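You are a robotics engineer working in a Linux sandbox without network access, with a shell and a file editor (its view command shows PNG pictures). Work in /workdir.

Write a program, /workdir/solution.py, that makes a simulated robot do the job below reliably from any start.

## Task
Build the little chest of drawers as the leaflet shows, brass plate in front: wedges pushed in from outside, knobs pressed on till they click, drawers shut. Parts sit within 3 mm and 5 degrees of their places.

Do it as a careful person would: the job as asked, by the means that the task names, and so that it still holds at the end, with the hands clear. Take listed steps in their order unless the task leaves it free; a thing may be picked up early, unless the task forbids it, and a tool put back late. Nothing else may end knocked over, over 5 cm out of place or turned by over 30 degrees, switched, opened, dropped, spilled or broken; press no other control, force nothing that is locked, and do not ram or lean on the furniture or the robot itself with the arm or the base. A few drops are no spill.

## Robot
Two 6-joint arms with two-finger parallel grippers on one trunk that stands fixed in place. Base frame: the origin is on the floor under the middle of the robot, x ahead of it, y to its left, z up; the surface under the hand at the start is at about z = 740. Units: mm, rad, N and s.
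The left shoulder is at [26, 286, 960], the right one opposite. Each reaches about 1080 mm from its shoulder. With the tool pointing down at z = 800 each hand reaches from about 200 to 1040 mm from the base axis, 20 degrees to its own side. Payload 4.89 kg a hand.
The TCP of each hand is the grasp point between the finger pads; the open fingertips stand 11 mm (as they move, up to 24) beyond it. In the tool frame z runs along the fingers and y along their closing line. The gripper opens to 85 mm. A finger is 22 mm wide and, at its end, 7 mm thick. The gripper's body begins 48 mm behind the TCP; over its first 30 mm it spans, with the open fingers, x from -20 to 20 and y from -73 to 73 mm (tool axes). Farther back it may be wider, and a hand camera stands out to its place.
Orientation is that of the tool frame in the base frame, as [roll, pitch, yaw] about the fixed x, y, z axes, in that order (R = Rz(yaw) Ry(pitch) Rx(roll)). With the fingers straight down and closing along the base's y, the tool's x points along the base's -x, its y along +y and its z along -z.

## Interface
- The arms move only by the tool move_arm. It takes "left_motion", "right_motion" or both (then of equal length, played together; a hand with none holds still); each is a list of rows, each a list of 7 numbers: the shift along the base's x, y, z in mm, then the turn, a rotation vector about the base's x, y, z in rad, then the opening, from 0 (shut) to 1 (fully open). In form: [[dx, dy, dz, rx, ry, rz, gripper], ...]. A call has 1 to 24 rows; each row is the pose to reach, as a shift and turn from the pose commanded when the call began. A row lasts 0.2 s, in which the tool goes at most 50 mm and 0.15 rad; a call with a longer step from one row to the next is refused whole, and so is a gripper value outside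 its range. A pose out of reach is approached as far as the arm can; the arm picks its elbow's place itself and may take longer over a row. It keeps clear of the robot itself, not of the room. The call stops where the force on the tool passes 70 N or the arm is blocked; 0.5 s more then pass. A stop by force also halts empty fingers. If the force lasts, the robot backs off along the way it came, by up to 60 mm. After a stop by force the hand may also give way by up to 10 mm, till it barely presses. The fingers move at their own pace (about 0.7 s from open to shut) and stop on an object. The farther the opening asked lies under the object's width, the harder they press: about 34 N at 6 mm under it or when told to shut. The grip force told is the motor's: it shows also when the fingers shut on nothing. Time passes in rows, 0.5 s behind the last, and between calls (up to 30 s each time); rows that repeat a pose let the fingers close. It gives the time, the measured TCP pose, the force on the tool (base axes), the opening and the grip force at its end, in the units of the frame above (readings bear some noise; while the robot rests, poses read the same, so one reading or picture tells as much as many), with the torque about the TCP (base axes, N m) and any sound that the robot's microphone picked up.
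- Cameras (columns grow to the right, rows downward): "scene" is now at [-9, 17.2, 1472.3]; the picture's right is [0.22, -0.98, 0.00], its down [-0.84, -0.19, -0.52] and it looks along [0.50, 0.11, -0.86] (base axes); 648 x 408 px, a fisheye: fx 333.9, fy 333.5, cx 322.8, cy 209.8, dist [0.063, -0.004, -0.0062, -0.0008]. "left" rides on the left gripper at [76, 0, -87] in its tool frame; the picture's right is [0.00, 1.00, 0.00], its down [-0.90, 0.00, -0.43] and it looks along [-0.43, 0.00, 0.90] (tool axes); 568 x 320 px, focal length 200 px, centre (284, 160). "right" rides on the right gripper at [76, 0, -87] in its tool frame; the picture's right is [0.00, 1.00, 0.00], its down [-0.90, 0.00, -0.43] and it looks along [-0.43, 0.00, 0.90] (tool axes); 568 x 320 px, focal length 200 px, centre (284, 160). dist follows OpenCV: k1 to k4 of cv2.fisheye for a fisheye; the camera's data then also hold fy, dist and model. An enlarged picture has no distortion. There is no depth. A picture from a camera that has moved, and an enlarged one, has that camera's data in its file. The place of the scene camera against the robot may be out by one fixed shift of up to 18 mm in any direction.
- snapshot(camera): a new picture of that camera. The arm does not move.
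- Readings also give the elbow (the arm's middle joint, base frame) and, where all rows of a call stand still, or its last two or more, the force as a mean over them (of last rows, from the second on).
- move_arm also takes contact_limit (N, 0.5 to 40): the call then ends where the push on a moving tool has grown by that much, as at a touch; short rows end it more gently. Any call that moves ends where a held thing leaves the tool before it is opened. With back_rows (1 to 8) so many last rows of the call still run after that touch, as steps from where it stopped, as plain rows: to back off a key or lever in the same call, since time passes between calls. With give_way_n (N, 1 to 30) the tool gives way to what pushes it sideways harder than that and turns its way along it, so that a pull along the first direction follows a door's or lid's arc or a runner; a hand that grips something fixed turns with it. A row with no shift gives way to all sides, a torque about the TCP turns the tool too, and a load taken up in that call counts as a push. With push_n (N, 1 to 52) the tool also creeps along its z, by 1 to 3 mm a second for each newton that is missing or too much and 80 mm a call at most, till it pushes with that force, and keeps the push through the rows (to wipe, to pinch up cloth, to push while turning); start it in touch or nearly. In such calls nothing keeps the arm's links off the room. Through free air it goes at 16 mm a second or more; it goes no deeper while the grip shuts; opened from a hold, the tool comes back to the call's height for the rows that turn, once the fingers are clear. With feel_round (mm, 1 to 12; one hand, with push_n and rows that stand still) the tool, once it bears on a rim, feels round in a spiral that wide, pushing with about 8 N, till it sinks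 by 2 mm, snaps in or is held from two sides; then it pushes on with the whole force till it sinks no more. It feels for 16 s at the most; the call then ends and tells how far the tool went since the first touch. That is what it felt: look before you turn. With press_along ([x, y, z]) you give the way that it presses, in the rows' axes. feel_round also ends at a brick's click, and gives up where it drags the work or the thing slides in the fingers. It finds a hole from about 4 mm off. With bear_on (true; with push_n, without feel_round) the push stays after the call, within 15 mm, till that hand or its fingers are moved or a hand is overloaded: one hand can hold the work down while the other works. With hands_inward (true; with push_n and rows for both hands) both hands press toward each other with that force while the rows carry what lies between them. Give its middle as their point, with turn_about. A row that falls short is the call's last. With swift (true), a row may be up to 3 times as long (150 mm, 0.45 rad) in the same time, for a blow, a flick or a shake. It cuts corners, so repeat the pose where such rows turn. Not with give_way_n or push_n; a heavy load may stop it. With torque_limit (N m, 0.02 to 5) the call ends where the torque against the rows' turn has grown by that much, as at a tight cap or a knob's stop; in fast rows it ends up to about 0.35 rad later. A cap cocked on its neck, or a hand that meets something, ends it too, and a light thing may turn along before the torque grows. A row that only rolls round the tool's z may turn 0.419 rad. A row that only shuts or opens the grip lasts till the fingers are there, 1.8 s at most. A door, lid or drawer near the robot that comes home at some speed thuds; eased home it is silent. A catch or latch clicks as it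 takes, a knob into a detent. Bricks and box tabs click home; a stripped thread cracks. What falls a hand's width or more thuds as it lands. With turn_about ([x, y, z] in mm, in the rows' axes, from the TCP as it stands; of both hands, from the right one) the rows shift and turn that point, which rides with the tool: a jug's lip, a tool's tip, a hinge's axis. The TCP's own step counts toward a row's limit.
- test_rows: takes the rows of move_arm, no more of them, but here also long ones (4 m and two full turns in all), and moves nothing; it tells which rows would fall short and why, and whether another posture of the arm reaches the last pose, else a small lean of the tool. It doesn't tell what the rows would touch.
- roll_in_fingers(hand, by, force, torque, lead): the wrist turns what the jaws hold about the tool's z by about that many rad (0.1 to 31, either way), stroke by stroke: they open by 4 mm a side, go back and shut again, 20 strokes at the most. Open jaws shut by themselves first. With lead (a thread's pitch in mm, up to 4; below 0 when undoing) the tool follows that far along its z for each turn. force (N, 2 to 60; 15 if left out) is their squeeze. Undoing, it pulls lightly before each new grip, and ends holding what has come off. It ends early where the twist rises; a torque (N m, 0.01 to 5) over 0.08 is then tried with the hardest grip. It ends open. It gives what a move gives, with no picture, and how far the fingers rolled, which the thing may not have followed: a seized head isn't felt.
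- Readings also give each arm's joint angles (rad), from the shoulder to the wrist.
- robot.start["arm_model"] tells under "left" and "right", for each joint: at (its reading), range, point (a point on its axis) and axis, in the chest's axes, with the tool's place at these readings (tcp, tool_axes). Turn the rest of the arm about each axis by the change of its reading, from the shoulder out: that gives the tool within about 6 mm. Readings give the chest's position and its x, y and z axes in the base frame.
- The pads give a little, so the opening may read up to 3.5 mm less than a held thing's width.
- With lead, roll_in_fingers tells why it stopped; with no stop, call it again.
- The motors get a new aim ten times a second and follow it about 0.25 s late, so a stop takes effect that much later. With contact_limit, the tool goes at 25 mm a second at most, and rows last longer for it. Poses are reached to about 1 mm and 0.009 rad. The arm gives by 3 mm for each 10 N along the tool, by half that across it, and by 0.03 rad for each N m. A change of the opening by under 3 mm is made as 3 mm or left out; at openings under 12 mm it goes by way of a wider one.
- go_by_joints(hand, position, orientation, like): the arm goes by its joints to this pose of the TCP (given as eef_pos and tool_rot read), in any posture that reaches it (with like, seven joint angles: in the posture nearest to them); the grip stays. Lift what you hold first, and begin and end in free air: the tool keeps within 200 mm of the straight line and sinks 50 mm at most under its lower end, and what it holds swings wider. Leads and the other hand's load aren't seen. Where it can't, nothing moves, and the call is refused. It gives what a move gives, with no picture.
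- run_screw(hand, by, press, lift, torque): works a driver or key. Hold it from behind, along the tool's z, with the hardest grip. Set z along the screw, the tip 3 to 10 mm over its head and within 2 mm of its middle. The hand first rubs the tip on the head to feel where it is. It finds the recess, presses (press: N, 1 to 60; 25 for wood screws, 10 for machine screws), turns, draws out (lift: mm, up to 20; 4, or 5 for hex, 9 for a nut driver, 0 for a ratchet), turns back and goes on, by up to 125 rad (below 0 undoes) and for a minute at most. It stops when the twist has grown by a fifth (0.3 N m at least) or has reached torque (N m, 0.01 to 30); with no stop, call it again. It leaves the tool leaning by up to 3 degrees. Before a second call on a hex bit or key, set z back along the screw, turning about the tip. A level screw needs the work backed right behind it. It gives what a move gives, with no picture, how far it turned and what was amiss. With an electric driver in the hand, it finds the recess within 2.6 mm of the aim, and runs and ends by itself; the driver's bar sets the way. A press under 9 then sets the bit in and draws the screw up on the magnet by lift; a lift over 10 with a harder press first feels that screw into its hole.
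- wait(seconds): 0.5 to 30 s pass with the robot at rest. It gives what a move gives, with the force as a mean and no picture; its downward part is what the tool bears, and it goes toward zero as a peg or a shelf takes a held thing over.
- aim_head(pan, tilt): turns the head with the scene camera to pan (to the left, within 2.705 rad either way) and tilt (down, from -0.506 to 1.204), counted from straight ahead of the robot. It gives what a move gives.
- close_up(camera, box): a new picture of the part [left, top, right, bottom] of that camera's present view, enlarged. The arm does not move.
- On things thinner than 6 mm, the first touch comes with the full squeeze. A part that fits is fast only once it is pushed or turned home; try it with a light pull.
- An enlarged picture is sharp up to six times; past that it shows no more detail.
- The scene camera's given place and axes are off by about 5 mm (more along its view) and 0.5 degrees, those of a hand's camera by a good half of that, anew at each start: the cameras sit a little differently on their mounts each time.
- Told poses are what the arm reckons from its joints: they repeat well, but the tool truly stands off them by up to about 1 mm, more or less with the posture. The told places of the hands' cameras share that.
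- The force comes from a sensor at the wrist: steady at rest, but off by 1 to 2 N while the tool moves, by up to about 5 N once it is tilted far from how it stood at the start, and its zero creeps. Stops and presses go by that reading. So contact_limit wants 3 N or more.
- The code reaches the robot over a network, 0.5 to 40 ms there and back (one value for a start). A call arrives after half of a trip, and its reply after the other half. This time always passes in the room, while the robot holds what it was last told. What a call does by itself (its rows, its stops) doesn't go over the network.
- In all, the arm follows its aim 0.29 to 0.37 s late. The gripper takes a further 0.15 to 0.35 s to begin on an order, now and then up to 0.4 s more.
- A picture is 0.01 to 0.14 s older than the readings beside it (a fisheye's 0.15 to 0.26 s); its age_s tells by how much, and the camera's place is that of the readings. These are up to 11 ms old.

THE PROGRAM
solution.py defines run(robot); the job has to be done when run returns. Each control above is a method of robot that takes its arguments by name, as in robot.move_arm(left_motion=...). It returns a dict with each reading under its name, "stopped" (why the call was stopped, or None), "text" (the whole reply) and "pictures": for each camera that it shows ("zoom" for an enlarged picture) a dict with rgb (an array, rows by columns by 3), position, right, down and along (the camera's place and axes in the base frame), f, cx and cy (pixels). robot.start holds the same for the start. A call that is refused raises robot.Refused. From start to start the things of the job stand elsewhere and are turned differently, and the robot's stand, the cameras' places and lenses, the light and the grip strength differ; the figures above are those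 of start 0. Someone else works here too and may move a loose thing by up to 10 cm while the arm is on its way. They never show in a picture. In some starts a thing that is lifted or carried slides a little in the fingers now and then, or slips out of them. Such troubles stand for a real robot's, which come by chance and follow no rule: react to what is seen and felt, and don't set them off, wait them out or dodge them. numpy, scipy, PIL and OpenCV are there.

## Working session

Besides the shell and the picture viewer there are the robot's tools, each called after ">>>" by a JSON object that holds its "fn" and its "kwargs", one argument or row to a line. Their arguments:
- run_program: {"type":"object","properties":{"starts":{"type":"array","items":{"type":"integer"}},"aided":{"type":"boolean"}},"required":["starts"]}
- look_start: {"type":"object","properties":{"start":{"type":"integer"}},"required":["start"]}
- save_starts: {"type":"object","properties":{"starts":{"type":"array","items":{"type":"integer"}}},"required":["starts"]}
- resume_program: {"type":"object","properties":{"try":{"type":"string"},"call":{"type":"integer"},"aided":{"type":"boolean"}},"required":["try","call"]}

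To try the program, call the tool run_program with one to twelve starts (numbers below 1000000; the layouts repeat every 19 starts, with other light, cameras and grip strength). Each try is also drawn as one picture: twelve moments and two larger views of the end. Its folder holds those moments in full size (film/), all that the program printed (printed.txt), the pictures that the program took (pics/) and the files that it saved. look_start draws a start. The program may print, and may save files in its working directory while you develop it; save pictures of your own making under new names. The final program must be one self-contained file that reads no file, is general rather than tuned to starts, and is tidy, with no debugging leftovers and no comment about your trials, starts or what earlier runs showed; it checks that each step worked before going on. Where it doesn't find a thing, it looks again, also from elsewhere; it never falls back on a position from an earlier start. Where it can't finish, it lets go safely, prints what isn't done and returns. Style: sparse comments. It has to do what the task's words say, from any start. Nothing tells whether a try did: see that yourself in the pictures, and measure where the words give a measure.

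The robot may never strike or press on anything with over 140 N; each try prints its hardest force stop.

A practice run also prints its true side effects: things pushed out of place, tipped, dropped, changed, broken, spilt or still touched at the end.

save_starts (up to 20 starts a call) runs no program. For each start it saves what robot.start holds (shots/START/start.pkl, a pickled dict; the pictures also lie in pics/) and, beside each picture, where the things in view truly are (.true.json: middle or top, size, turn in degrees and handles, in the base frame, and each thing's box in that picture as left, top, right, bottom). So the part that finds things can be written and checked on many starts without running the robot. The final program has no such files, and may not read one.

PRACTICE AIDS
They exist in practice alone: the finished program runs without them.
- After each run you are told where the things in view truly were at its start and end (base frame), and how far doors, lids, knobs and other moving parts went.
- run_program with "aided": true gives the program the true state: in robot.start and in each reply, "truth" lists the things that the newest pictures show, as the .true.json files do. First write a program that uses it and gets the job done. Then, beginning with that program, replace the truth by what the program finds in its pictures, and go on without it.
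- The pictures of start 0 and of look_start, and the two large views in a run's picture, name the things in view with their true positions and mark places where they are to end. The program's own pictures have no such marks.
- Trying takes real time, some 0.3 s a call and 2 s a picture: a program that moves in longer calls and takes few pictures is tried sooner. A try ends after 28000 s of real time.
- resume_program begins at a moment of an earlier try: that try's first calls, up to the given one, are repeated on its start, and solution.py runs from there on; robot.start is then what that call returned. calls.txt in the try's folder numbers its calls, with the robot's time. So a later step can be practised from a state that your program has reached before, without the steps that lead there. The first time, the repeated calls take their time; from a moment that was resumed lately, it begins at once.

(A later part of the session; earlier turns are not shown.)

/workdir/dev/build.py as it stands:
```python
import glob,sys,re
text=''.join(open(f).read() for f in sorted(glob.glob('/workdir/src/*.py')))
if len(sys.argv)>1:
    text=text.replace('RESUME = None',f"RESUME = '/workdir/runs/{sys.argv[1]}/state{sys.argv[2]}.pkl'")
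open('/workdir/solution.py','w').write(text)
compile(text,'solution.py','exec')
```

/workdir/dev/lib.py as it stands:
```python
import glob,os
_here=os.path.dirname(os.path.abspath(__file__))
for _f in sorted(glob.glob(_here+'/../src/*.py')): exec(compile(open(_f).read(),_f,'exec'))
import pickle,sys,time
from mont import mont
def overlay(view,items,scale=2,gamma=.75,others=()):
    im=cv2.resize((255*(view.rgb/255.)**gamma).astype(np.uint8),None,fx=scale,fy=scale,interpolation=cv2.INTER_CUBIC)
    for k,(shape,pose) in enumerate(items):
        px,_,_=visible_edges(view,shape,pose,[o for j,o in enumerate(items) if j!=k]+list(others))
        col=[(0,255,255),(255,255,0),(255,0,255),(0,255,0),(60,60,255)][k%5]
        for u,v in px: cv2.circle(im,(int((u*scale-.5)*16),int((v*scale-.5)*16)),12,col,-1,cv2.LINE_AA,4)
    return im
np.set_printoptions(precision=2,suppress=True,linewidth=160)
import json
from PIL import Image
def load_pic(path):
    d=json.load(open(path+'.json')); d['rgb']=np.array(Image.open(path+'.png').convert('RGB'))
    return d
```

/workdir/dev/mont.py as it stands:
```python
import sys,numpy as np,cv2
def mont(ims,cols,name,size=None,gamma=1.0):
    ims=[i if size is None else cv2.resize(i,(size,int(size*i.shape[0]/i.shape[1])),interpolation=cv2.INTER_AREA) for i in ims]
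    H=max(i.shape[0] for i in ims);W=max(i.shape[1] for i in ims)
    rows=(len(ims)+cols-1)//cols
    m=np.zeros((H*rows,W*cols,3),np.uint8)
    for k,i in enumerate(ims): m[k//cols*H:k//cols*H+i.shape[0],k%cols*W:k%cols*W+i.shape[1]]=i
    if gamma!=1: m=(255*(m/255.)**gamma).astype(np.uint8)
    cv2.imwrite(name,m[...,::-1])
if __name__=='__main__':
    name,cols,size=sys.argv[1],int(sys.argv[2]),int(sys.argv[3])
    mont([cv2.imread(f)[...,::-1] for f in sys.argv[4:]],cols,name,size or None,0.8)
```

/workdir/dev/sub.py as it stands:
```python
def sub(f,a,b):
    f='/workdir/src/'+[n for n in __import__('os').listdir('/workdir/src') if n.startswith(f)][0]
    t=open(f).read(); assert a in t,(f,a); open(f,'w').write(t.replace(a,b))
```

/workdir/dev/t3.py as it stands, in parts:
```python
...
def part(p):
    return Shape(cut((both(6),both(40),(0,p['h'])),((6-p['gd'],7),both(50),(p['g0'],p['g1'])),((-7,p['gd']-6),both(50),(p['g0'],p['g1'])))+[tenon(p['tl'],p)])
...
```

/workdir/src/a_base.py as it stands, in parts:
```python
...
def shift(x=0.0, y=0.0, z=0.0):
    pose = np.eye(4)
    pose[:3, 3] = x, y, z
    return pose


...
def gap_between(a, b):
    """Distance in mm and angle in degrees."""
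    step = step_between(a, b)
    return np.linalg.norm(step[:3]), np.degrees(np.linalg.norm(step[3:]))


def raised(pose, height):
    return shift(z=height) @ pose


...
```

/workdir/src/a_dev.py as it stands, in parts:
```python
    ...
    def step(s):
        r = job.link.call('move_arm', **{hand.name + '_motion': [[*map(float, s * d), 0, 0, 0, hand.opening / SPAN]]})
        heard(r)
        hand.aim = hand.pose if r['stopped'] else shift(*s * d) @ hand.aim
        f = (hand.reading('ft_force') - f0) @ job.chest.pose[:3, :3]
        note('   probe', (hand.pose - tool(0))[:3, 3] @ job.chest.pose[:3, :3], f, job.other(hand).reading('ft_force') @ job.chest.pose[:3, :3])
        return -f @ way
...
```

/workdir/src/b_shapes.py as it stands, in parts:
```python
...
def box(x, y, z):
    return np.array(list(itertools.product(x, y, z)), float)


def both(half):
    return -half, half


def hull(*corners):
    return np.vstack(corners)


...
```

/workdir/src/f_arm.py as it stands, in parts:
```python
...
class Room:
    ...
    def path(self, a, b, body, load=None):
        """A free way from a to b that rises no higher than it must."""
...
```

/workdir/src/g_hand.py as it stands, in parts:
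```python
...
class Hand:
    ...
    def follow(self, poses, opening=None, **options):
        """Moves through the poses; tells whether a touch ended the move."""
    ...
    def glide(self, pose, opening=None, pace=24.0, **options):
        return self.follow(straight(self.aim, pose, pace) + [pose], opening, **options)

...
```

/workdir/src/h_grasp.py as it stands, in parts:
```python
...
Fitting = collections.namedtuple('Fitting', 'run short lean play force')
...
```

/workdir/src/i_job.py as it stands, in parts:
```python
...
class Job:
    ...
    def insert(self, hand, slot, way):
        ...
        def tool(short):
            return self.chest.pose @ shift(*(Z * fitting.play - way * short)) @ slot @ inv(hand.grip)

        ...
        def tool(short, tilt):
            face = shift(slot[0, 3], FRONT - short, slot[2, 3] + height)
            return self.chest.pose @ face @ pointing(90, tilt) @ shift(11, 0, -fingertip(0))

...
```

View /workdir/pics/m.png

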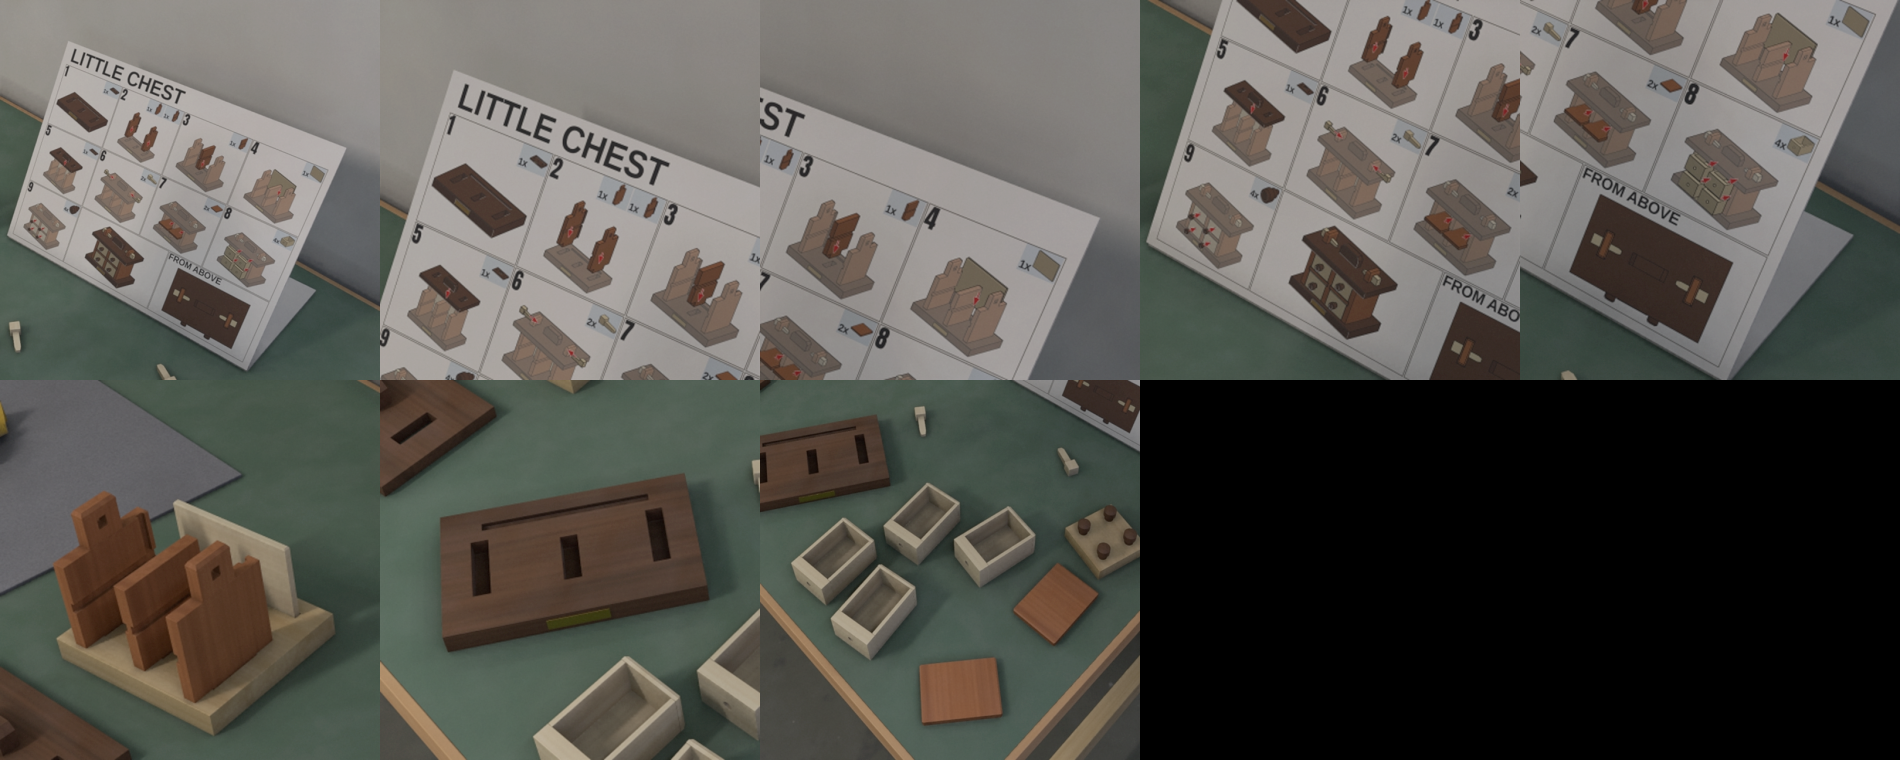

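```bash
cd /workdir && cat > dev/t14.py <<'E'
from lib import *
im=np.array(Image.open('runs/003_start3/pics/007_zoom.png').convert('RGB'))
g=im.astype(float).mean(2)
m=((g<62)&(im[...,0]>im[...,1])).astype(np.uint8)
m=cv2.morphologyEx(m,cv2.MORPH_OPEN,np.ones((3,3)))
c=max(cv2.findContours(m,cv2.RETR_EXTERNAL,cv2.CHAIN_APPROX_NONE)[0],key=cv2.contourArea)
q=cv2.approxPolyDP(c,30,True)[:,0].astype(np.float32); print(q)
q=q[np.argsort(np.arctan2(*(q-q.mean(0)).T[::-1]))]; print(q)
s=7
for k in range(4):
    qq=np.roll(q,-k,0)
    if np.linalg.norm(qq[1]-qq[0])>np.linalg.norm(qq[2]-qq[1]) and qq[0,1]<qq[3,1]: break
H=cv2.getPerspectiveTransform(qq,np.float32([[10,10],[202,10],[202,122],[10,122]])*s)
o=cv2.warpPerspective(im,H,(212*s,145*s),flags=cv2.INTER_CUBIC)
o=(255*(o/o.max())**.7).astype(np.uint8)
for x in range(-100,101,2): cv2.line(o,((106+x)*s,(66+12)*s),((106+x)*s,(66+14+2*(x%10==0))*s),(0,255,255),1)
for y in range(50,72,2): cv2.line(o,((106+20)*s,(66+y)*s),((106+22+2*(y%10==0))*s,(66+y)*s),(0,255,255),1)
mont([o],1,'pics/m.png')
E
python3 dev/t14.py
```

```text
[[136. 332.]
 [ 85. 464.]
 [303. 583.]
 [361. 447.]]
[[136. 332.]
 [361. 447.]
 [303. 583.]
 [ 85. 464.]]
```

View /workdir/pics/m.png

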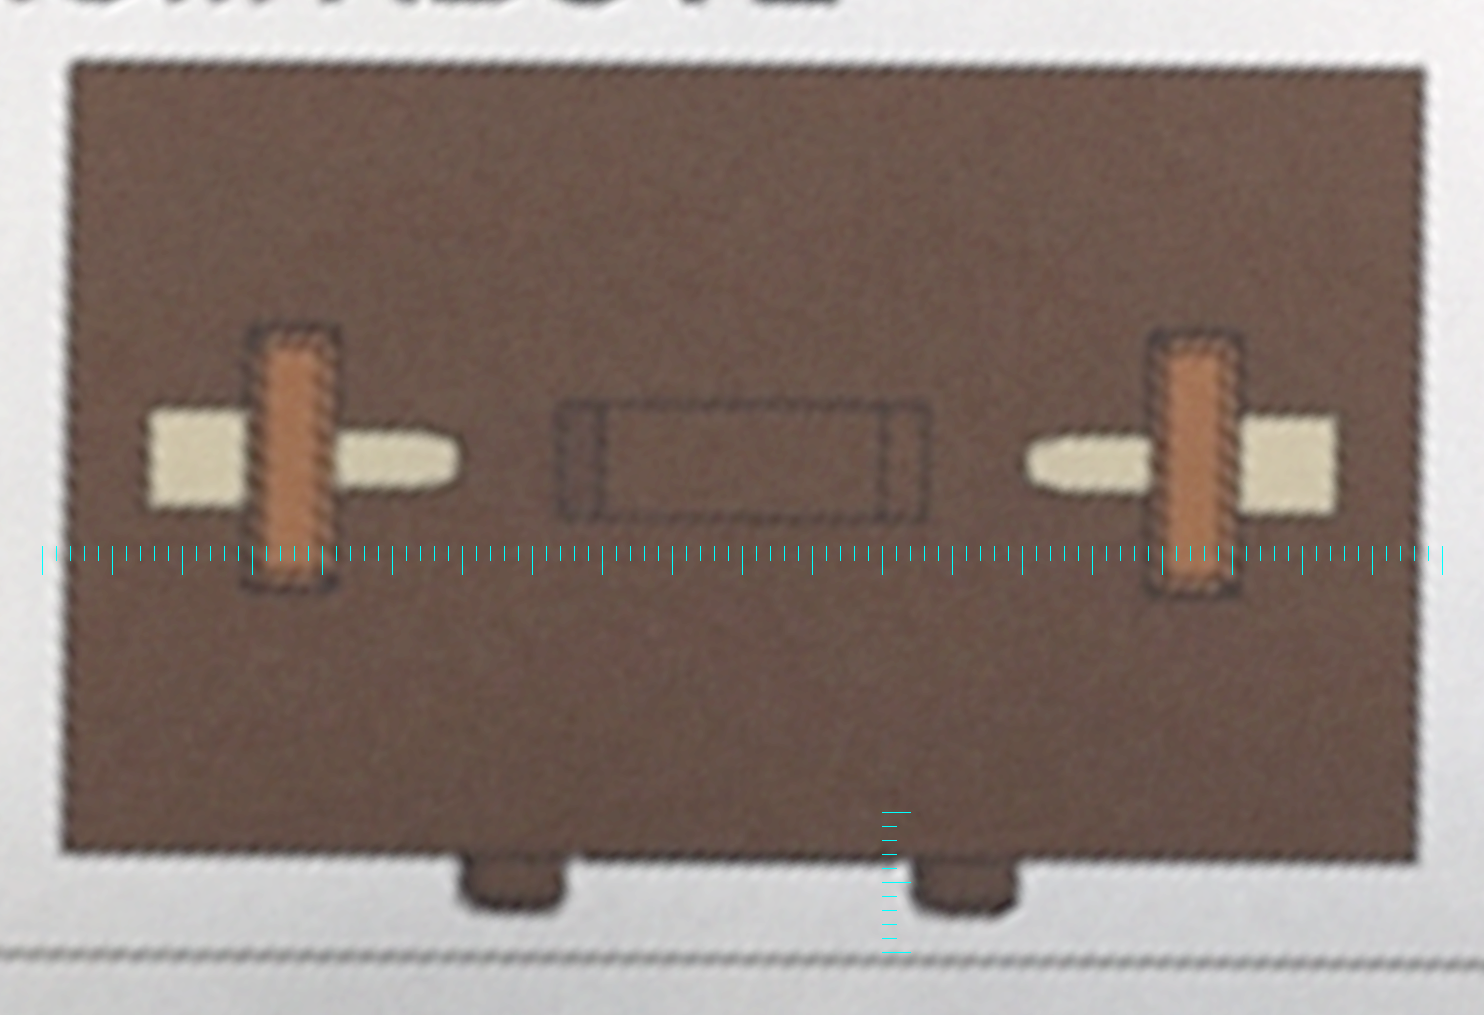

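```bash
cd /workdir && python3 - <<'E'
import sys,re; sys.path.insert(0,'dev')
from sub import sub
sub('c_',"shift(-66.5,","shift(-62.2,"); sub('c_',"shift(66.5,","shift(62.2,")
sub('c_',"""[hull(box((-22, -8), both(6.4), (0.6, 13.4)), box((-21.4, -8.6), both(7), (0.6, 13.4)), box((-21.4, -8.6), both(6.4), (0, 14))),
              hull(box((-8.3,), both(4), (0, 9.45)), box((17.8,), both(4), (0, 7.55)), box((22,), both(2.6), (1, 6)))],""",
"""[box((-21.9, -8.1), both(6.9), (0, 13.9)),
              hull(box((-8.1,), both(4), (0, 8.55)), box((17.6,), both(4), (0, 6.75)), box((22,), both(2.6), (1.1, 5.5)))],""")
sub('h_',"Fitting(25.5, 0, 15, 0.4, 30)","Fitting(30, 0, 15, 0.3, 20)")
sub('g_',"""    def set_fingers(""","""    def ease_off(self, pose):
        \"\"\"Leaves a place at which the hand presses.\"\"\"
        self.glide(pose, pace=10, loaded=True)
        self.aim = self.pose

    def set_fingers(""")
sub('g_',"def follow(self, poses, opening=None, **options):","def follow(self, poses, opening=None, loaded=False, **options):")
sub('g_',"astray = gap_between(self.pose, part[-1])[0] > 6","astray = gap_between(self.pose, part[-1])[0] > (25 if loaded else 6)")
sub('i_',"helper.glide(raised(helper.pose, 30), pace=10)","helper.ease_off(raised(helper.aim, 40))")
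sub('a_dev',"""        if step(1.5) > fitting.force:
            break
    for i in range(22):
        if step(-1.5) < (-12 if hand.thing.kind == 'wedge' else 2) or (hand.pose - tool(0))[:3, 3] @ d < -4:
            break
""","""        if step(1.5) > fitting.force or (hand.pose - tool(0))[:3, 3] @ d > 4:
            break
    for i in range(22):
        if step(-1.5) < 4:
            break
""")
sub('a_dev',"tool(min(fitting.run, 5))","tool(min(fitting.run, 8))")
E
python3 dev/build.py 013_start13 217
```

```text
(no output)
```

>>> {"fn": "resume_program", "kwargs": {
  "try": "runs/013_start13",
  "call": 217
}}

```text
start 13: the program ran to its end; ended at 356 s after 0 calls; force stops 0; side effects: none; picture: runs/014_start13/film.png
truly, at the start (base frame, mm): chest plinth middle [618.0, 128.0, 749.0], turned 140.0 degrees; left chest side middle [891.0, 210.0, 813.0], turned -143.0 degrees; right chest side middle [796.0, 137.0, 813.0], turned -143.0 degrees; chest partition middle [843.0, 173.0, 796.0], turned -143.0 degrees; chest backboard middle [893.0, 108.0, 789.0], turned -143.0 degrees; chest shelf middle [335.0, -95.0, 744.0], turned 56.0 degrees; chest shelf middle [453.0, -179.0, 744.0], turned -134.0 degrees; chest cover board middle [805.0, 349.0, 757.0], turned -134.0 degrees; tusk wedge middle [741.0, -50.0, 747.0], turned -103.0 degrees; tusk wedge middle [672.0, -180.0, 747.0], turned 44.0 degrees; small drawer middle [498.0, 79.0, 758.0], turned -128.0 degrees; small drawer middle [382.0, 22.0, 758.0], turned -146.0 degrees; small drawer middle [595.0, -55.0, 758.0], turned -141.0 degrees; small drawer middle [483.0, -92.0, 758.0], turned -124.0 degrees; drawer knob middle [509.0, -228.0, 763.0], turned -127.0 degrees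; drawer knob middle [539.0, -251.0, 763.0], turned -127.0 degrees
truly, at the end (base frame, mm): chest plinth middle [644.0, 139.0, 749.0], turned -72.0 degrees; left chest side middle [625.0, 200.0, 809.0], turned -71.0 degrees; right chest side middle [665.0, 79.0, 809.0], turned -72.0 degrees; chest partition middle [639.0, 137.0, 792.0], turned -71.0 degrees; chest backboard middle [681.0, 152.0, 797.0], turned 108.0 degrees; chest shelf middle [335.0, -95.0, 744.0], turned 56.0 degrees; chest shelf middle [453.0, -179.0, 744.0], turned -134.0 degrees; chest cover board middle [645.0, 139.0, 857.0], turned 108.0 degrees; small drawer middle [498.0, 79.0, 758.0], turned -128.0 degrees; small drawer middle [382.0, 22.0, 758.0], turned -146.0 degrees; small drawer middle [595.0, -55.0, 758.0], turned -141.0 degrees; small drawer middle [483.0, -92.0, 758.0], turned -124.0 degrees; board holder middle [859.0, 154.0, 751.0], turned -143.0 degrees; chest leaflet middle [948.0, -93.0, 873.0], turned -132.0 degrees; knob block middle [513.0, -254.0, 749.0], turned -127.0 degrees
== call 217 clock 355.8 real 51: wedge
Not done: there is no way to take the wedge
```

```bash
cd /workdir && ls -la . src dev runs | head -100 && wc -l src/*.py
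```

```text
.:
total 124
drwxr-xr-x  9 agent agent  4096 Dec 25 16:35 .
drwxr-xr-x 22 root  root   4096 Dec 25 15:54 ..
drwxr-xr-x  2 agent agent  4096 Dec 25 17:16 data
drwxr-xr-x  2 agent agent  4096 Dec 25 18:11 dev
drwxr-xr-x  2 agent agent  4096 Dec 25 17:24 pics
drwxr-xr-x 36 agent agent  4096 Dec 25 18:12 runs
drwxr-xr-x 21 agent agent  4096 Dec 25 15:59 shots
-rw-r--r--  1 agent agent 86114 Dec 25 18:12 solution.py
drwxr-xr-x  2 agent agent  4096 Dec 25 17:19 src
drwxr-xr-x  3 agent agent  4096 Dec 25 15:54 start0

dev:
total 104
drwxr-xr-x 2 agent agent 4096 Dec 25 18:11 .
drwxr-xr-x 9 agent agent 4096 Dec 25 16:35 ..
-rw-r--r-- 1 agent agent  300 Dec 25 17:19 build.py
-rw-r--r-- 1 agent agent  935 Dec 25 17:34 lib.py
-rw-r--r-- 1 agent agent 2185 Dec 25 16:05 mini.py
-rw-r--r-- 1 agent agent  705 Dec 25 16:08 mont.py
-rw-r--r-- 1 agent agent  278 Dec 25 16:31 off_left0.pkl
-rw-r--r-- 1 agent agent  278 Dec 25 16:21 off_right0.pkl
-rw-r--r-- 1 agent agent  847 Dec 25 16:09 ortho.py
-rw-r--r-- 1 agent agent  191 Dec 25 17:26 sub.py
-rw-r--r-- 1 agent agent  876 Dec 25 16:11 t1.py
-rw-r--r-- 1 agent agent  447 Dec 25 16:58 t10.py
-rw-r--r-- 1 agent agent 2153 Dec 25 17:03 t11.py
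-rw-r--r-- 1 agent agent  756 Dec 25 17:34 t12.py
-rw-r--r-- 1 agent agent 1069 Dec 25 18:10 t13.py
-rw-r--r-- 1 agent agent 1008 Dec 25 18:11 t14.py
-rw-r--r-- 1 agent agent 2561 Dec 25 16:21 t2.py
-rw-r--r-- 1 agent agent 4173 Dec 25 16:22 t3.py
-rw-r--r-- 1 agent agent  283 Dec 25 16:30 t4.py
-rw-r--r-- 1 agent agent 1128 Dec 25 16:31 t5.py
-rw-r--r-- 1 agent agent 1247 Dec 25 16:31 t6.py
-rw-r--r-- 1 agent agent  571 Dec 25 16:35 t7.py
-rw-r--r-- 1 agent agent  319 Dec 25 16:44 t8.py
-rw-r--r-- 1 agent agent 1500 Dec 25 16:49 t9.py
-rw-r--r-- 1 agent agent  611 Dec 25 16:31 truth.py

runs:
total 144
drwxr-xr-x 36 agent agent 4096 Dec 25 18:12 .
drwxr-xr-x  9 agent agent 4096 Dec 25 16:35 ..
drwxr-xr-x  4 agent agent 4096 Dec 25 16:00 002_start3
drwxr-xr-x  4 agent agent 4096 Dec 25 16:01 003_start3
drwxr-xr-x  4 agent agent 4096 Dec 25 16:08 004_start0
drwxr-xr-x  4 agent agent 4096 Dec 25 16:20 005_start0
drwxr-xr-x  4 agent agent 4096 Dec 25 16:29 006_start0
drwxr-xr-x  4 agent agent 4096 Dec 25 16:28 006_start1
drwxr-xr-x  4 agent agent 4096 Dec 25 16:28 006_start2
drwxr-xr-x  4 agent agent 4096 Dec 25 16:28 006_start3
drwxr-xr-x  4 agent agent 4096 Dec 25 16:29 006_start4
drwxr-xr-x  4 agent agent 4096 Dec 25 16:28 006_start5
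drwxr-xr-x  4 agent agent 4096 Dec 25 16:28 006_start6
drwxr-xr-x  4 agent agent 4096 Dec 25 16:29 006_start7
drwxr-xr-x  4 agent agent 4096 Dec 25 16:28 006_start8
drwxr-xr-x  4 agent agent 4096 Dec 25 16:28 006_start9
drwxr-xr-x  4 agent agent 4096 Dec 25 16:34 007_start10
drwxr-xr-x  4 agent agent 4096 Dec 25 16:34 007_start11
drwxr-xr-x  4 agent agent 4096 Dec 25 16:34 007_start12
drwxr-xr-x  4 agent agent 4096 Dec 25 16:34 007_start13
drwxr-xr-x  4 agent agent 4096 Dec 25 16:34 007_start14
drwxr-xr-x  4 agent agent 4096 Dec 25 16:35 007_start15
drwxr-xr-x  4 agent agent 4096 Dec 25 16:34 007_start16
drwxr-xr-x  4 agent agent 4096 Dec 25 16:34 007_start17
drwxr-xr-x  4 agent agent 4096 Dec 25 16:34 007_start18
drwxr-xr-x  4 agent agent 4096 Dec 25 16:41 008_start3
drwxr-xr-x  5 agent agent 4096 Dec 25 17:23 009_start13
drwxr-xr-x  5 agent agent 4096 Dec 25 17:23 009_start8
drwxr-xr-x  5 agent agent 4096 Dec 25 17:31 010_start13
drwxr-xr-x  5 agent agent 4096 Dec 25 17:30 010_start8
drwxr-xr-x  5 agent agent 4096 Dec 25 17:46 011_start13
drwxr-xr-x  5 agent agent 4096 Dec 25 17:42 011_start8
drwxr-xr-x  5 agent agent 4096 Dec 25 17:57 012_start13
drwxr-xr-x  5 agent agent 4096 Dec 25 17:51 012_start8
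drwxr-xr-x  5 agent agent 4096 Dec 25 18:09 013_start13
drwxr-xr-x  4 agent agent 4096 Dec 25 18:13 014_start13

src:
total 116
drwxr-xr-x 2 agent agent  4096 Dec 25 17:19 .
drwxr-xr-x 9 agent agent  4096 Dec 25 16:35 ..
-rw-r--r-- 1 agent agent  2162 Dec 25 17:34 a_base.py
-rw-r--r-- 1 agent agent  4010 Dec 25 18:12 a_dev.py
-rw-r--r-- 1 agent agent  6422 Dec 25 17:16 b_shapes.py
-rw-r--r-- 1 agent agent  4436 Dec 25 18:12 c_parts.py
-rw-r--r-- 1 agent agent 11344 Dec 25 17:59 d_vision.py
-rw-r--r-- 1 agent agent 13388 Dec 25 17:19 e_find.py
-rw-r--r-- 1 agent agent  8969 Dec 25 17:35 f_arm.py
-rw-r--r-- 1 agent agent  5562 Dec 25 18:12 g_hand.py
-rw-r--r-- 1 agent agent  8915 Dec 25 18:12 h_grasp.py
-rw-r--r-- 1 agent agent 20870 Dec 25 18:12 i_job.py
   86 src/a_base.py
   89 src/a_dev.py
  138 src/b_shapes.py
   77 src/c_parts.py
  216 src/d_vision.py
  249 src/e_find.py
  160 src/f_arm.py
  135 src/g_hand.py
  151 src/h_grasp.py
  393 src/i_job.py
 1694 total
```

```bash
cd /workdir && cat src/a_base.py src/a_dev.py src/b_shapes.py src/c_parts.py dev/build.py
```

```text
"""Builds the little chest of drawers: plinth, sides, partition, back, cover, wedges, shelves, drawers, knobs."""
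import collections
import copy
import functools
import itertools

import cv2
import numpy as np
from scipy import fft
from scipy.optimize import least_squares
from scipy.spatial import ConvexHull
from scipy.spatial.distance import cdist
from scipy.spatial.transform import Rotation

X, Y, Z = np.eye(3)
TABLE = 740.0
rad = np.radians


class Failed(Exception):
    """A step that did not work."""


# ---------------------------------------------------------------- poses (4 x 4, mm)

def shift(x=0.0, y=0.0, z=0.0):
    pose = np.eye(4)
    pose[:3, 3] = x, y, z
    return pose


def turn(axis, degrees):
    pose = np.eye(4)
    pose[:3, :3] = Rotation.from_rotvec(np.asarray(axis, float) * rad(degrees)).as_matrix()
    return pose


def inv(pose):
    back = np.eye(4)
    back[:3, :3] = pose[:3, :3].T
    back[:3, 3] = -pose[:3, :3].T @ pose[:3, 3]
    return back


def place(pose, points):
    return np.asarray(points, float) @ pose[:3, :3].T + pose[:3, 3]


def moved(pose, step):
    """The pose after a shift and a turn about its own origin, both in base axes."""
    new = pose.copy()
    new[:3, :3] = Rotation.from_rotvec(step[3:]).as_matrix() @ pose[:3, :3]
    new[:3, 3] += step[:3]
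    return new


def step_between(a, b):
    return np.r_[b[:3, 3] - a[:3, 3], Rotation.from_matrix(b[:3, :3] @ a[:3, :3].T).as_rotvec()]


def gap_between(a, b):
    """Distance in mm and angle in degrees."""
    step = step_between(a, b)
    return np.linalg.norm(step[:3]), np.degrees(np.linalg.norm(step[3:]))


def raised(pose, height):
    return shift(z=height) @ pose


def heading_of(vector):
    return np.degrees(np.arctan2(vector[1], vector[0]))


def wrapped(degrees, period=360.0):
    return (degrees + period / 2) % period - period / 2


def unit(vectors):
    return vectors / np.maximum(np.linalg.norm(vectors, axis=-1, keepdims=True), 1e-9)


def pointing(heading=0.0, tilt=0.0):
    """Tool turn: fingers down, leaning by tilt towards the heading, the camera behind them."""
    return turn(Z, heading) @ turn(Y, 180 - tilt)



import pickle, time, os, sys, re
NOTES = True
RESUME = None
CALLS = [0]
np.set_printoptions(precision=2, suppress=True, linewidth=200)
T0 = time.time()


def note(*words):
    if NOTES:
        print(*[round(float(w), 2) if isinstance(w, (float, np.floating)) else w for w in words], flush=True)


def count_call():
    CALLS[0] += 1


def heard(reply):
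    for line in reply['text'].split('\n'):
        if re.search('sound|heard|click|thud|crack', line):
            note('  HEARD', line[:150])
    if reply['stopped'] and 'as much as was asked' not in reply['stopped']:
        note('  STOPPED', reply['stopped'][:200])


def show(name, view, items):
    os.makedirs('seen', exist_ok=True)
    scale = 2 if view.size[0] < 700 else 1
    im = cv2.resize((255 * (view.rgb / 255.) ** .75).astype(np.uint8), None, fx=scale, fy=scale, interpolation=cv2.INTER_CUBIC)
    for k, (shape, pose) in enumerate(items):
        if view.shows(place(pose, shape.corners), border=-100).any():
            px = visible_edges(view, shape, pose, [o for j, o in enumerate(items) if j != k])[0]
            for u, v in px:
                cv2.circle(im, (int((u * scale - .5) * 16), int((v * scale - .5) * 16)), 12, [(0, 255, 255), (255, 255, 0), (255, 0, 255), (0, 255, 0)][k % 4], -1, cv2.LINE_AA, 4)
    cv2.putText(im, f'{CALLS[0]} {name}', (8, 30), 0, 1, (255, 255, 255), 2)
    cv2.imwrite(f"seen/{CALLS[0]:04d}_{name.replace(' ', '_')}.jpg", im[..., ::-1])


def checkpoint(job):
    note(f'== call {CALLS[0]} clock {job.link.readings["clock"]} real {time.time() - T0:.0f}:', job.steps[0][0])
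    state = dict(readings=job.link.readings, drift=job.drift, steps=len(job.steps), calls=CALLS[0],
                 table=vars(job.scene.table), things=[(t.kind, t.pose) for t in job.scene.things], wanted=dict(job.scene.wanted),
                 built=[([k for k in SHAPES if SHAPES[k] is s][0], p) for s, p in job.scene.built],
                 hands=[dict(lens=h.lens, tint=h.tint, aim=h.aim, opening=h.opening) for h in job.hands])
    pickle.dump(state, open(f'state{CALLS[0]}.pkl', 'wb'))


def restored(robot):
    if RESUME is None:
        pickle.dump({k: v for k, v in robot.start.items() if k != 'truth'}, open('start.pkl', 'wb'))
        return None
    folder = os.path.dirname(RESUME)
    state, start = pickle.load(open(RESUME, 'rb')), pickle.load(open(folder + '/start.pkl', 'rb'))
    pickle.dump(start, open('start.pkl', 'wb'))
    job = Job(type('R', (), dict(start=start)))
    job.link.robot, job.link.readings, job.drift, job.drift_known = robot, state['readings'], state['drift'], True
    job.steps, CALLS[0] = PLACES[len(PLACES) - state['steps']:], state['calls']
    scene = job.scene
    scene.table = Table.__new__(Table)
    vars(scene.table).update(state['table'])
    scene.things, scene.wanted = [Thing(*t) for t in state['things']], collections.Counter(state['wanted'])
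    scene.built = [(SHAPES[k], p) for k, p in state['built']]
    if len(scene.built) > 1:
        scene.chest_shape = job.chest.shape = Group(scene.built)
    for h, d in zip(job.hands, state['hands']):
        vars(h).update(d)
    return job


def probe(job, hand, tool, way, fitting):
    d = job.chest.pose[:3, :3] @ way
    hand.glide(hand.corrected(tool(min(fitting.run, 8))), pace=3, contact_limit=8)
    f0 = hand.reading('ft_force')
    def step(s):
        r = job.link.call('move_arm', **{hand.name + '_motion': [[*map(float, s * d), 0, 0, 0, hand.opening / SPAN]]})
        heard(r)
        hand.aim = hand.pose if r['stopped'] else shift(*s * d) @ hand.aim
        f = (hand.reading('ft_force') - f0) @ job.chest.pose[:3, :3]
        note('   probe', (hand.pose - tool(0))[:3, 3] @ job.chest.pose[:3, :3], f, job.other(hand).reading('ft_force') @ job.chest.pose[:3, :3])
        return -f @ way
    for i in range(22):
        if step(1.5) > fitting.force or (hand.pose - tool(0))[:3, 3] @ d > 4:
            break
    for i in range(22):
        if step(-1.5) < 4:
            break
    hand.aim = hand.pose

# ---------------------------------------------------------------- shapes

def box(x, y, z):
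    return np.array(list(itertools.product(x, y, z)), float)


def both(half):
    return -half, half


def hull(*corners):
    return np.vstack(corners)


def ring(radius, z, count=16):
    angles = np.arange(count) * 2 * np.pi / count
    return np.c_[radius * np.cos(angles), radius * np.sin(angles), np.full(count, z)]


def cut(size, *holes):
    """A box less some boxes, as a list of boxes."""
    pieces = [np.array(size, float)]
    for hole in np.array(holes, float):
        kept = []
        for piece in pieces:
            if (hole[:, 0] >= piece[:, 1]).any() or (hole[:, 1] <= piece[:, 0]).any():
                kept.append(piece)
                continue
            for axis, end in itertools.product((2, 1, 0), (0, 1)):
                if piece[axis, 0] < hole[axis, end] < piece[axis, 1]:
                    slab = piece.copy()
                    slab[axis, 1 - end] = piece[axis, end] = hole[axis, end]
                    kept.append(slab)
        pieces = kept
    return [box(*piece) for piece in pieces]


class Body:
    """A union of convex solids."""

    def __init__(self, solids):
        self._measure(solids)
        planes = [np.unique(ConvexHull(solid).equations.round(6), axis=0) for solid in solids]
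        most = max(map(len, planes))
        self.planes = np.array([p[np.arange(most) % len(p)] for p in planes])
        self.pieces = [(own, solid.min(0)[:, None], solid.max(0)[:, None]) for own, solid in zip(planes, solids)]

    def _measure(self, solids):
        self.solids = solids
        self.corners = np.vstack(solids)
        self.middle = (self.corners.min(0) + self.corners.max(0)) / 2
        self.radius = np.linalg.norm(self.corners - self.middle, axis=1).max()

    def depth(self, points):
        """How far inside the points lie; below zero they are at least that far outside."""
        return -(self.planes[..., :3] @ points.T + self.planes[..., 3:]).max(1).min(0)

    def gap_to(self, points, enough):
        """How near the points (one a column) come, told up to the gap that is enough."""
        for planes, low, high in self.pieces:
            near = points[:, ((points > low - enough) & (points < high + enough)).all(0)]
            if near.size:
                enough = min(enough, (planes[:, :3] @ near + planes[:, 3:]).max(0).min())
            if enough < 0:
                break
        return enough

    def hides(self, points, eye, margin=-0.005):
        """Which of the points the body, grown by the margin, hides from the eye."""
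        hidden = np.linalg.norm(np.cross(unit(points - eye), self.middle - eye), axis=1) < self.radius + 2 * abs(margin)
        start = self.planes[..., :3] @ points[hidden].T + self.planes[..., 3:] - margin
        rate = self.planes[..., :3] @ (eye - points[hidden]).T
        rate[np.abs(rate) < 1e-9] = 1e-9
        crossing = -start / rate
        enter = np.where(rate < 0, crossing, 0).max(1)
        leave = np.where(rate > 0, crossing, 1).min(1)
        hidden[hidden] = (np.maximum(enter, 0) < np.minimum(leave, 1)).any(0)
        return hidden


class Shape(Body):
    """A body with points sampled along its edges and over its faces."""

    def __init__(self, solids, spacing=2.0):
        super().__init__(solids)
        hulls = [ConvexHull(solid) for solid in solids]
        self._sample_edges(hulls, spacing)
        self._sample_faces(hulls, 2.5 * spacing)
        self.cloud = np.vstack([self.points[::2], self.skin])

    def _sample_edges(self, hulls, spacing):
        found = []
        for h in hulls:
            for face, others in enumerate(h.neighbors):
                for other in others[others > face]:
                    n1, n2 = h.equations[[face, other], :3]
                    if n1 @ n2 < 0.9999:
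                        a, b = h.points[np.intersect1d(h.simplices[face], h.simplices[other])]
                        count = max(1, round(1.4 * (np.linalg.norm(b - a) / spacing) ** 0.8))
                        found += [(a + (b - a) * (i + 0.5) / count, unit(b - a), n1, n2) for i in range(count)]
        points, along, n1, n2 = np.array(found).transpose(1, 0, 2)
        angles = (np.arange(24) + 0.5) * np.pi / 12
        around = np.cos(angles)[:, None, None] * n1 + np.sin(angles)[:, None, None] * np.cross(along, n1)
        filled = np.mean([self.depth(points + 0.05 * side + 0.01 * along) > -1e-4 for side in around], axis=0)
        keep = np.flatnonzero((np.abs(filled - 0.5) > 0.02) & (filled < 0.98))
        keep = keep[np.unique(points[keep].round(1), axis=0, return_index=True)[1]]
        self.points, self.along, self.n1, self.n2 = points[keep], along[keep], n1[keep], n2[keep]
        self.soft = np.abs(filled[keep] - 0.5) < 0.1

    def _sample_faces(self, hulls, spacing):
        triangles = np.vstack([h.points[h.simplices] for h in hulls])
        normals = np.vstack([h.equations[:, :3] for h in hulls])
        areas = np.linalg.norm(np.cross(*(triangles[:, 1:] - triangles[:, :1]).transpose(1, 0, 2)), axis=1) / 2
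        random = np.random.default_rng(0)
        chosen = random.choice(len(areas), int(areas.sum() / spacing ** 2) + 20, p=areas / areas.sum())
        points = np.einsum('nk,nkd->nd', random.dirichlet(np.ones(3), len(chosen)), triangles[chosen])
        self.skin = points[self.depth(points + 0.1 * normals[chosen]) < 0]


class Group(Body):
    """Several shapes at fixed poses to each other."""

    def __init__(self, members):
        self._measure([place(pose, solid) for shape, pose in members for solid in shape.solids])
        self.members = [(shape, inv(pose)) for shape, pose in members]
        for name in ('points', 'skin', 'cloud'):
            setattr(self, name, np.vstack([place(pose, getattr(shape, name)) for shape, pose in members]))
        for name in ('along', 'n1', 'n2'):
            setattr(self, name, np.vstack([getattr(shape, name) @ pose[:3, :3].T for shape, pose in members]))
        self.soft = np.concatenate([shape.soft for shape, _ in members])
        self.cloud = self.cloud[np.unique(self.cloud // 3, axis=0, return_index=True)[1]]

    def hides(self, points, eye, margin=-0.005):
        hidden = np.zeros(len(points), bool)
        for shape, back in self.members:
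            hidden[~hidden] = shape.hides(place(back, points[~hidden]), place(back, eye), margin)
        return hidden

# ---------------------------------------------------------------- the parts
# Axes as in the finished chest: x to the right, y to the back, z up, from the middle of the plinth's top.

HEIGHT = 82.0
SHOULDER = 1.0
SHELF_LEVEL = 37.45
FRONT = -46.0
SHELF_GROOVE = (both(50), (SHELF_LEVEL, SHELF_LEVEL + 8.7))
BACK_GROOVE = (35.0, 41.7)


def tenon(half):
    return hull(box(both(6), both(half), (-11.8, SHOULDER)), box(both(4.8), both(half - 1.2), (-13,)))


def side_solids(inward):
    groove = sorted((2.5 * inward, 7 * inward))
    return (cut((both(6), both(46), (SHOULDER, HEIGHT)), (groove, *SHELF_GROOVE), (groove, BACK_GROOVE, (-1, 90)))
            + cut((both(6), both(18), (HEIGHT, 112)), (both(7), both(4.3), (94.1, 103.1)))
            + [hull(box(both(6), both(18), (112,)), box(both(4), both(16), (115,))), tenon(25)])


SOLIDS = {
    'plinth': cut((both(92), both(56), (-18, 0)), ((-70.3, -57.7), both(25.3), (-15, 1)), ((57.7, 70.3), both(25.3), (-15, 1)),
                  (both(6.3), (-26.3, 14.3), (-15, 1)), (both(62), BACK_GROOVE, (-4, 1))),
    'left side': side_solids(1),
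    'right side': side_solids(-1),
    'partition': cut((both(6), both(40), (SHOULDER, HEIGHT)), ((2.5, 7), *SHELF_GROOVE), ((-7, -2.5), *SHELF_GROOVE)) + [tenon(20)],
    'back': [hull(box(both(61), both(3), (-2.8, 81)), box(both(59.8), both(1.8), (-4,)))],
    'cover': cut((both(96), both(56), (0, 12)), ((-70.4, -57.6), both(18.4), (-1, 13)), ((57.6, 70.4), both(18.4), (-1, 13)))
    + [hull(box(both(26), both(8), (12, 29.4)), box(both(20), both(8), (34,)))],
    'wedge': [box((-21.9, -8.1), both(6.9), (0, 13.9)),
              hull(box((-8.1,), both(4), (0, 8.55)), box((17.6,), both(4), (0, 6.75)), box((22,), both(2.6), (1.1, 5.5)))],
    'shelf': [hull(box(both(29.15), both(38.7), (0, 8)), box(both(27.9), both(40), (1.25, 6.75)))],
    'drawer': cut((both(25.45), (-40, 38), (0, 35.9)), (both(21.5), (-28, 35.2), (4.2, 40)))
    + [hull(box(both(25.45), (38,), (0, 35.9)), box(both(24.4), (40,), (1, 34.9)))],
    'knob': [hull(ring(2, -8), ring(3, -6), ring(3, 0)), hull(ring(5.5, 0), ring(4.5, 5.5)),
             hull(ring(4.5, 5.5), ring(7.5, 8.6), ring(7.5, 16.5), ring(5, 18))],
    'rack': [box(both(85), (-50, 100), (-22, 0))],
    'knob block': [box(both(34), both(34), (-18, 0))],
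    'leaflet': [hull(box(both(210), (0, 3), (0,)), box(both(210), (139, 142), (265,))), box(both(210), (1, 193), (0, 2))],
}
SPACING = {'wedge': 0.8, 'knob': 0.7, 'drawer': 1.5, 'leaflet': 6.0}
SHAPES = {kind: Shape(solids, SPACING.get(kind, 2.0)) for kind, solids in SOLIDS.items()}


# Where each part belongs, in the order of the leaflet, and the way along which it goes in.
PLACES = [
    ('left side', shift(-64), -Z), ('right side', shift(64), -Z), ('partition', shift(y=-6), -Z),
    ('back', shift(y=38.35), -Z), ('cover', shift(z=HEIGHT), -Z),
    ('wedge', shift(-62.2, 0, HEIGHT + 12), X), ('wedge', shift(62.2, 0, HEIGHT + 12) @ turn(Z, 180), -X),
    *(('shelf', shift(x, FRONT + 40, SHELF_LEVEL), Y) for x in both(32)),
    *(('drawer', shift(x, FRONT + 40, z), Y) for z in (SHELF_LEVEL + 8, 0) for x in both(32)),
    *(('knob', shift(x, FRONT, z + 18.3) @ turn(X, 90), Y) for z in (0, SHELF_LEVEL + 8) for x in both(32)),
]
IN_RACK = {'left side': shift(-60), 'right side': shift(60), 'partition': shift(), 'back': shift(0, 82, -12)}
IN_BLOCK = [shift(x, y) for x in both(19) for y in both(19)]
PERIOD = {'cover': 180, 'shelf': 180, 'knob block': 90}
COLOUR = {'plinth': 'dark', 'cover': 'dark', 'knob': 'dark', 'left side': 'red', 'right side': 'red', 'partition': 'red',
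          'shelf': 'red', 'back': 'pale', 'wedge': 'pale', 'drawer': 'pale', 'rack': 'blond', 'knob block': 'blond',
          'leaflet': 'white'}

# The turns in which a part may lie on the table, the usual one first.
LEVEL, ON_FACES = np.eye(4), [turn(Y, 90), turn(Y, -90)]
RESTS = {
    'left side': ON_FACES, 'right side': ON_FACES, 'partition': ON_FACES[:1], 'back': [turn(X, 90)],
    'wedge': [LEVEL, turn(X, 90), turn(X, -90), turn(X, 180), turn(Y, -90)],
    'drawer': [LEVEL, *ON_FACES, turn(X, 90), turn(X, -90), turn(X, 180)],
    'knob': [turn(X, 76), turn(X, 90), turn(X, 180)],
}


def resting(shape, rest):
    """The shape turned so, lying on the table with its middle over the origin."""
    middle = place(rest, shape.middle)
    return shift(-middle[0], -middle[1], TABLE - place(rest, shape.corners)[:, 2].min()) @ rest
import glob,sys,re
text=''.join(open(f).read() for f in sorted(glob.glob('/workdir/src/*.py')))
if len(sys.argv)>1:
    text=text.replace('RESUME = None',f"RESUME = '/workdir/runs/{sys.argv[1]}/state{sys.argv[2]}.pkl'")
open('/workdir/solution.py','w').write(text)
compile(text,'solution.py','exec')
```

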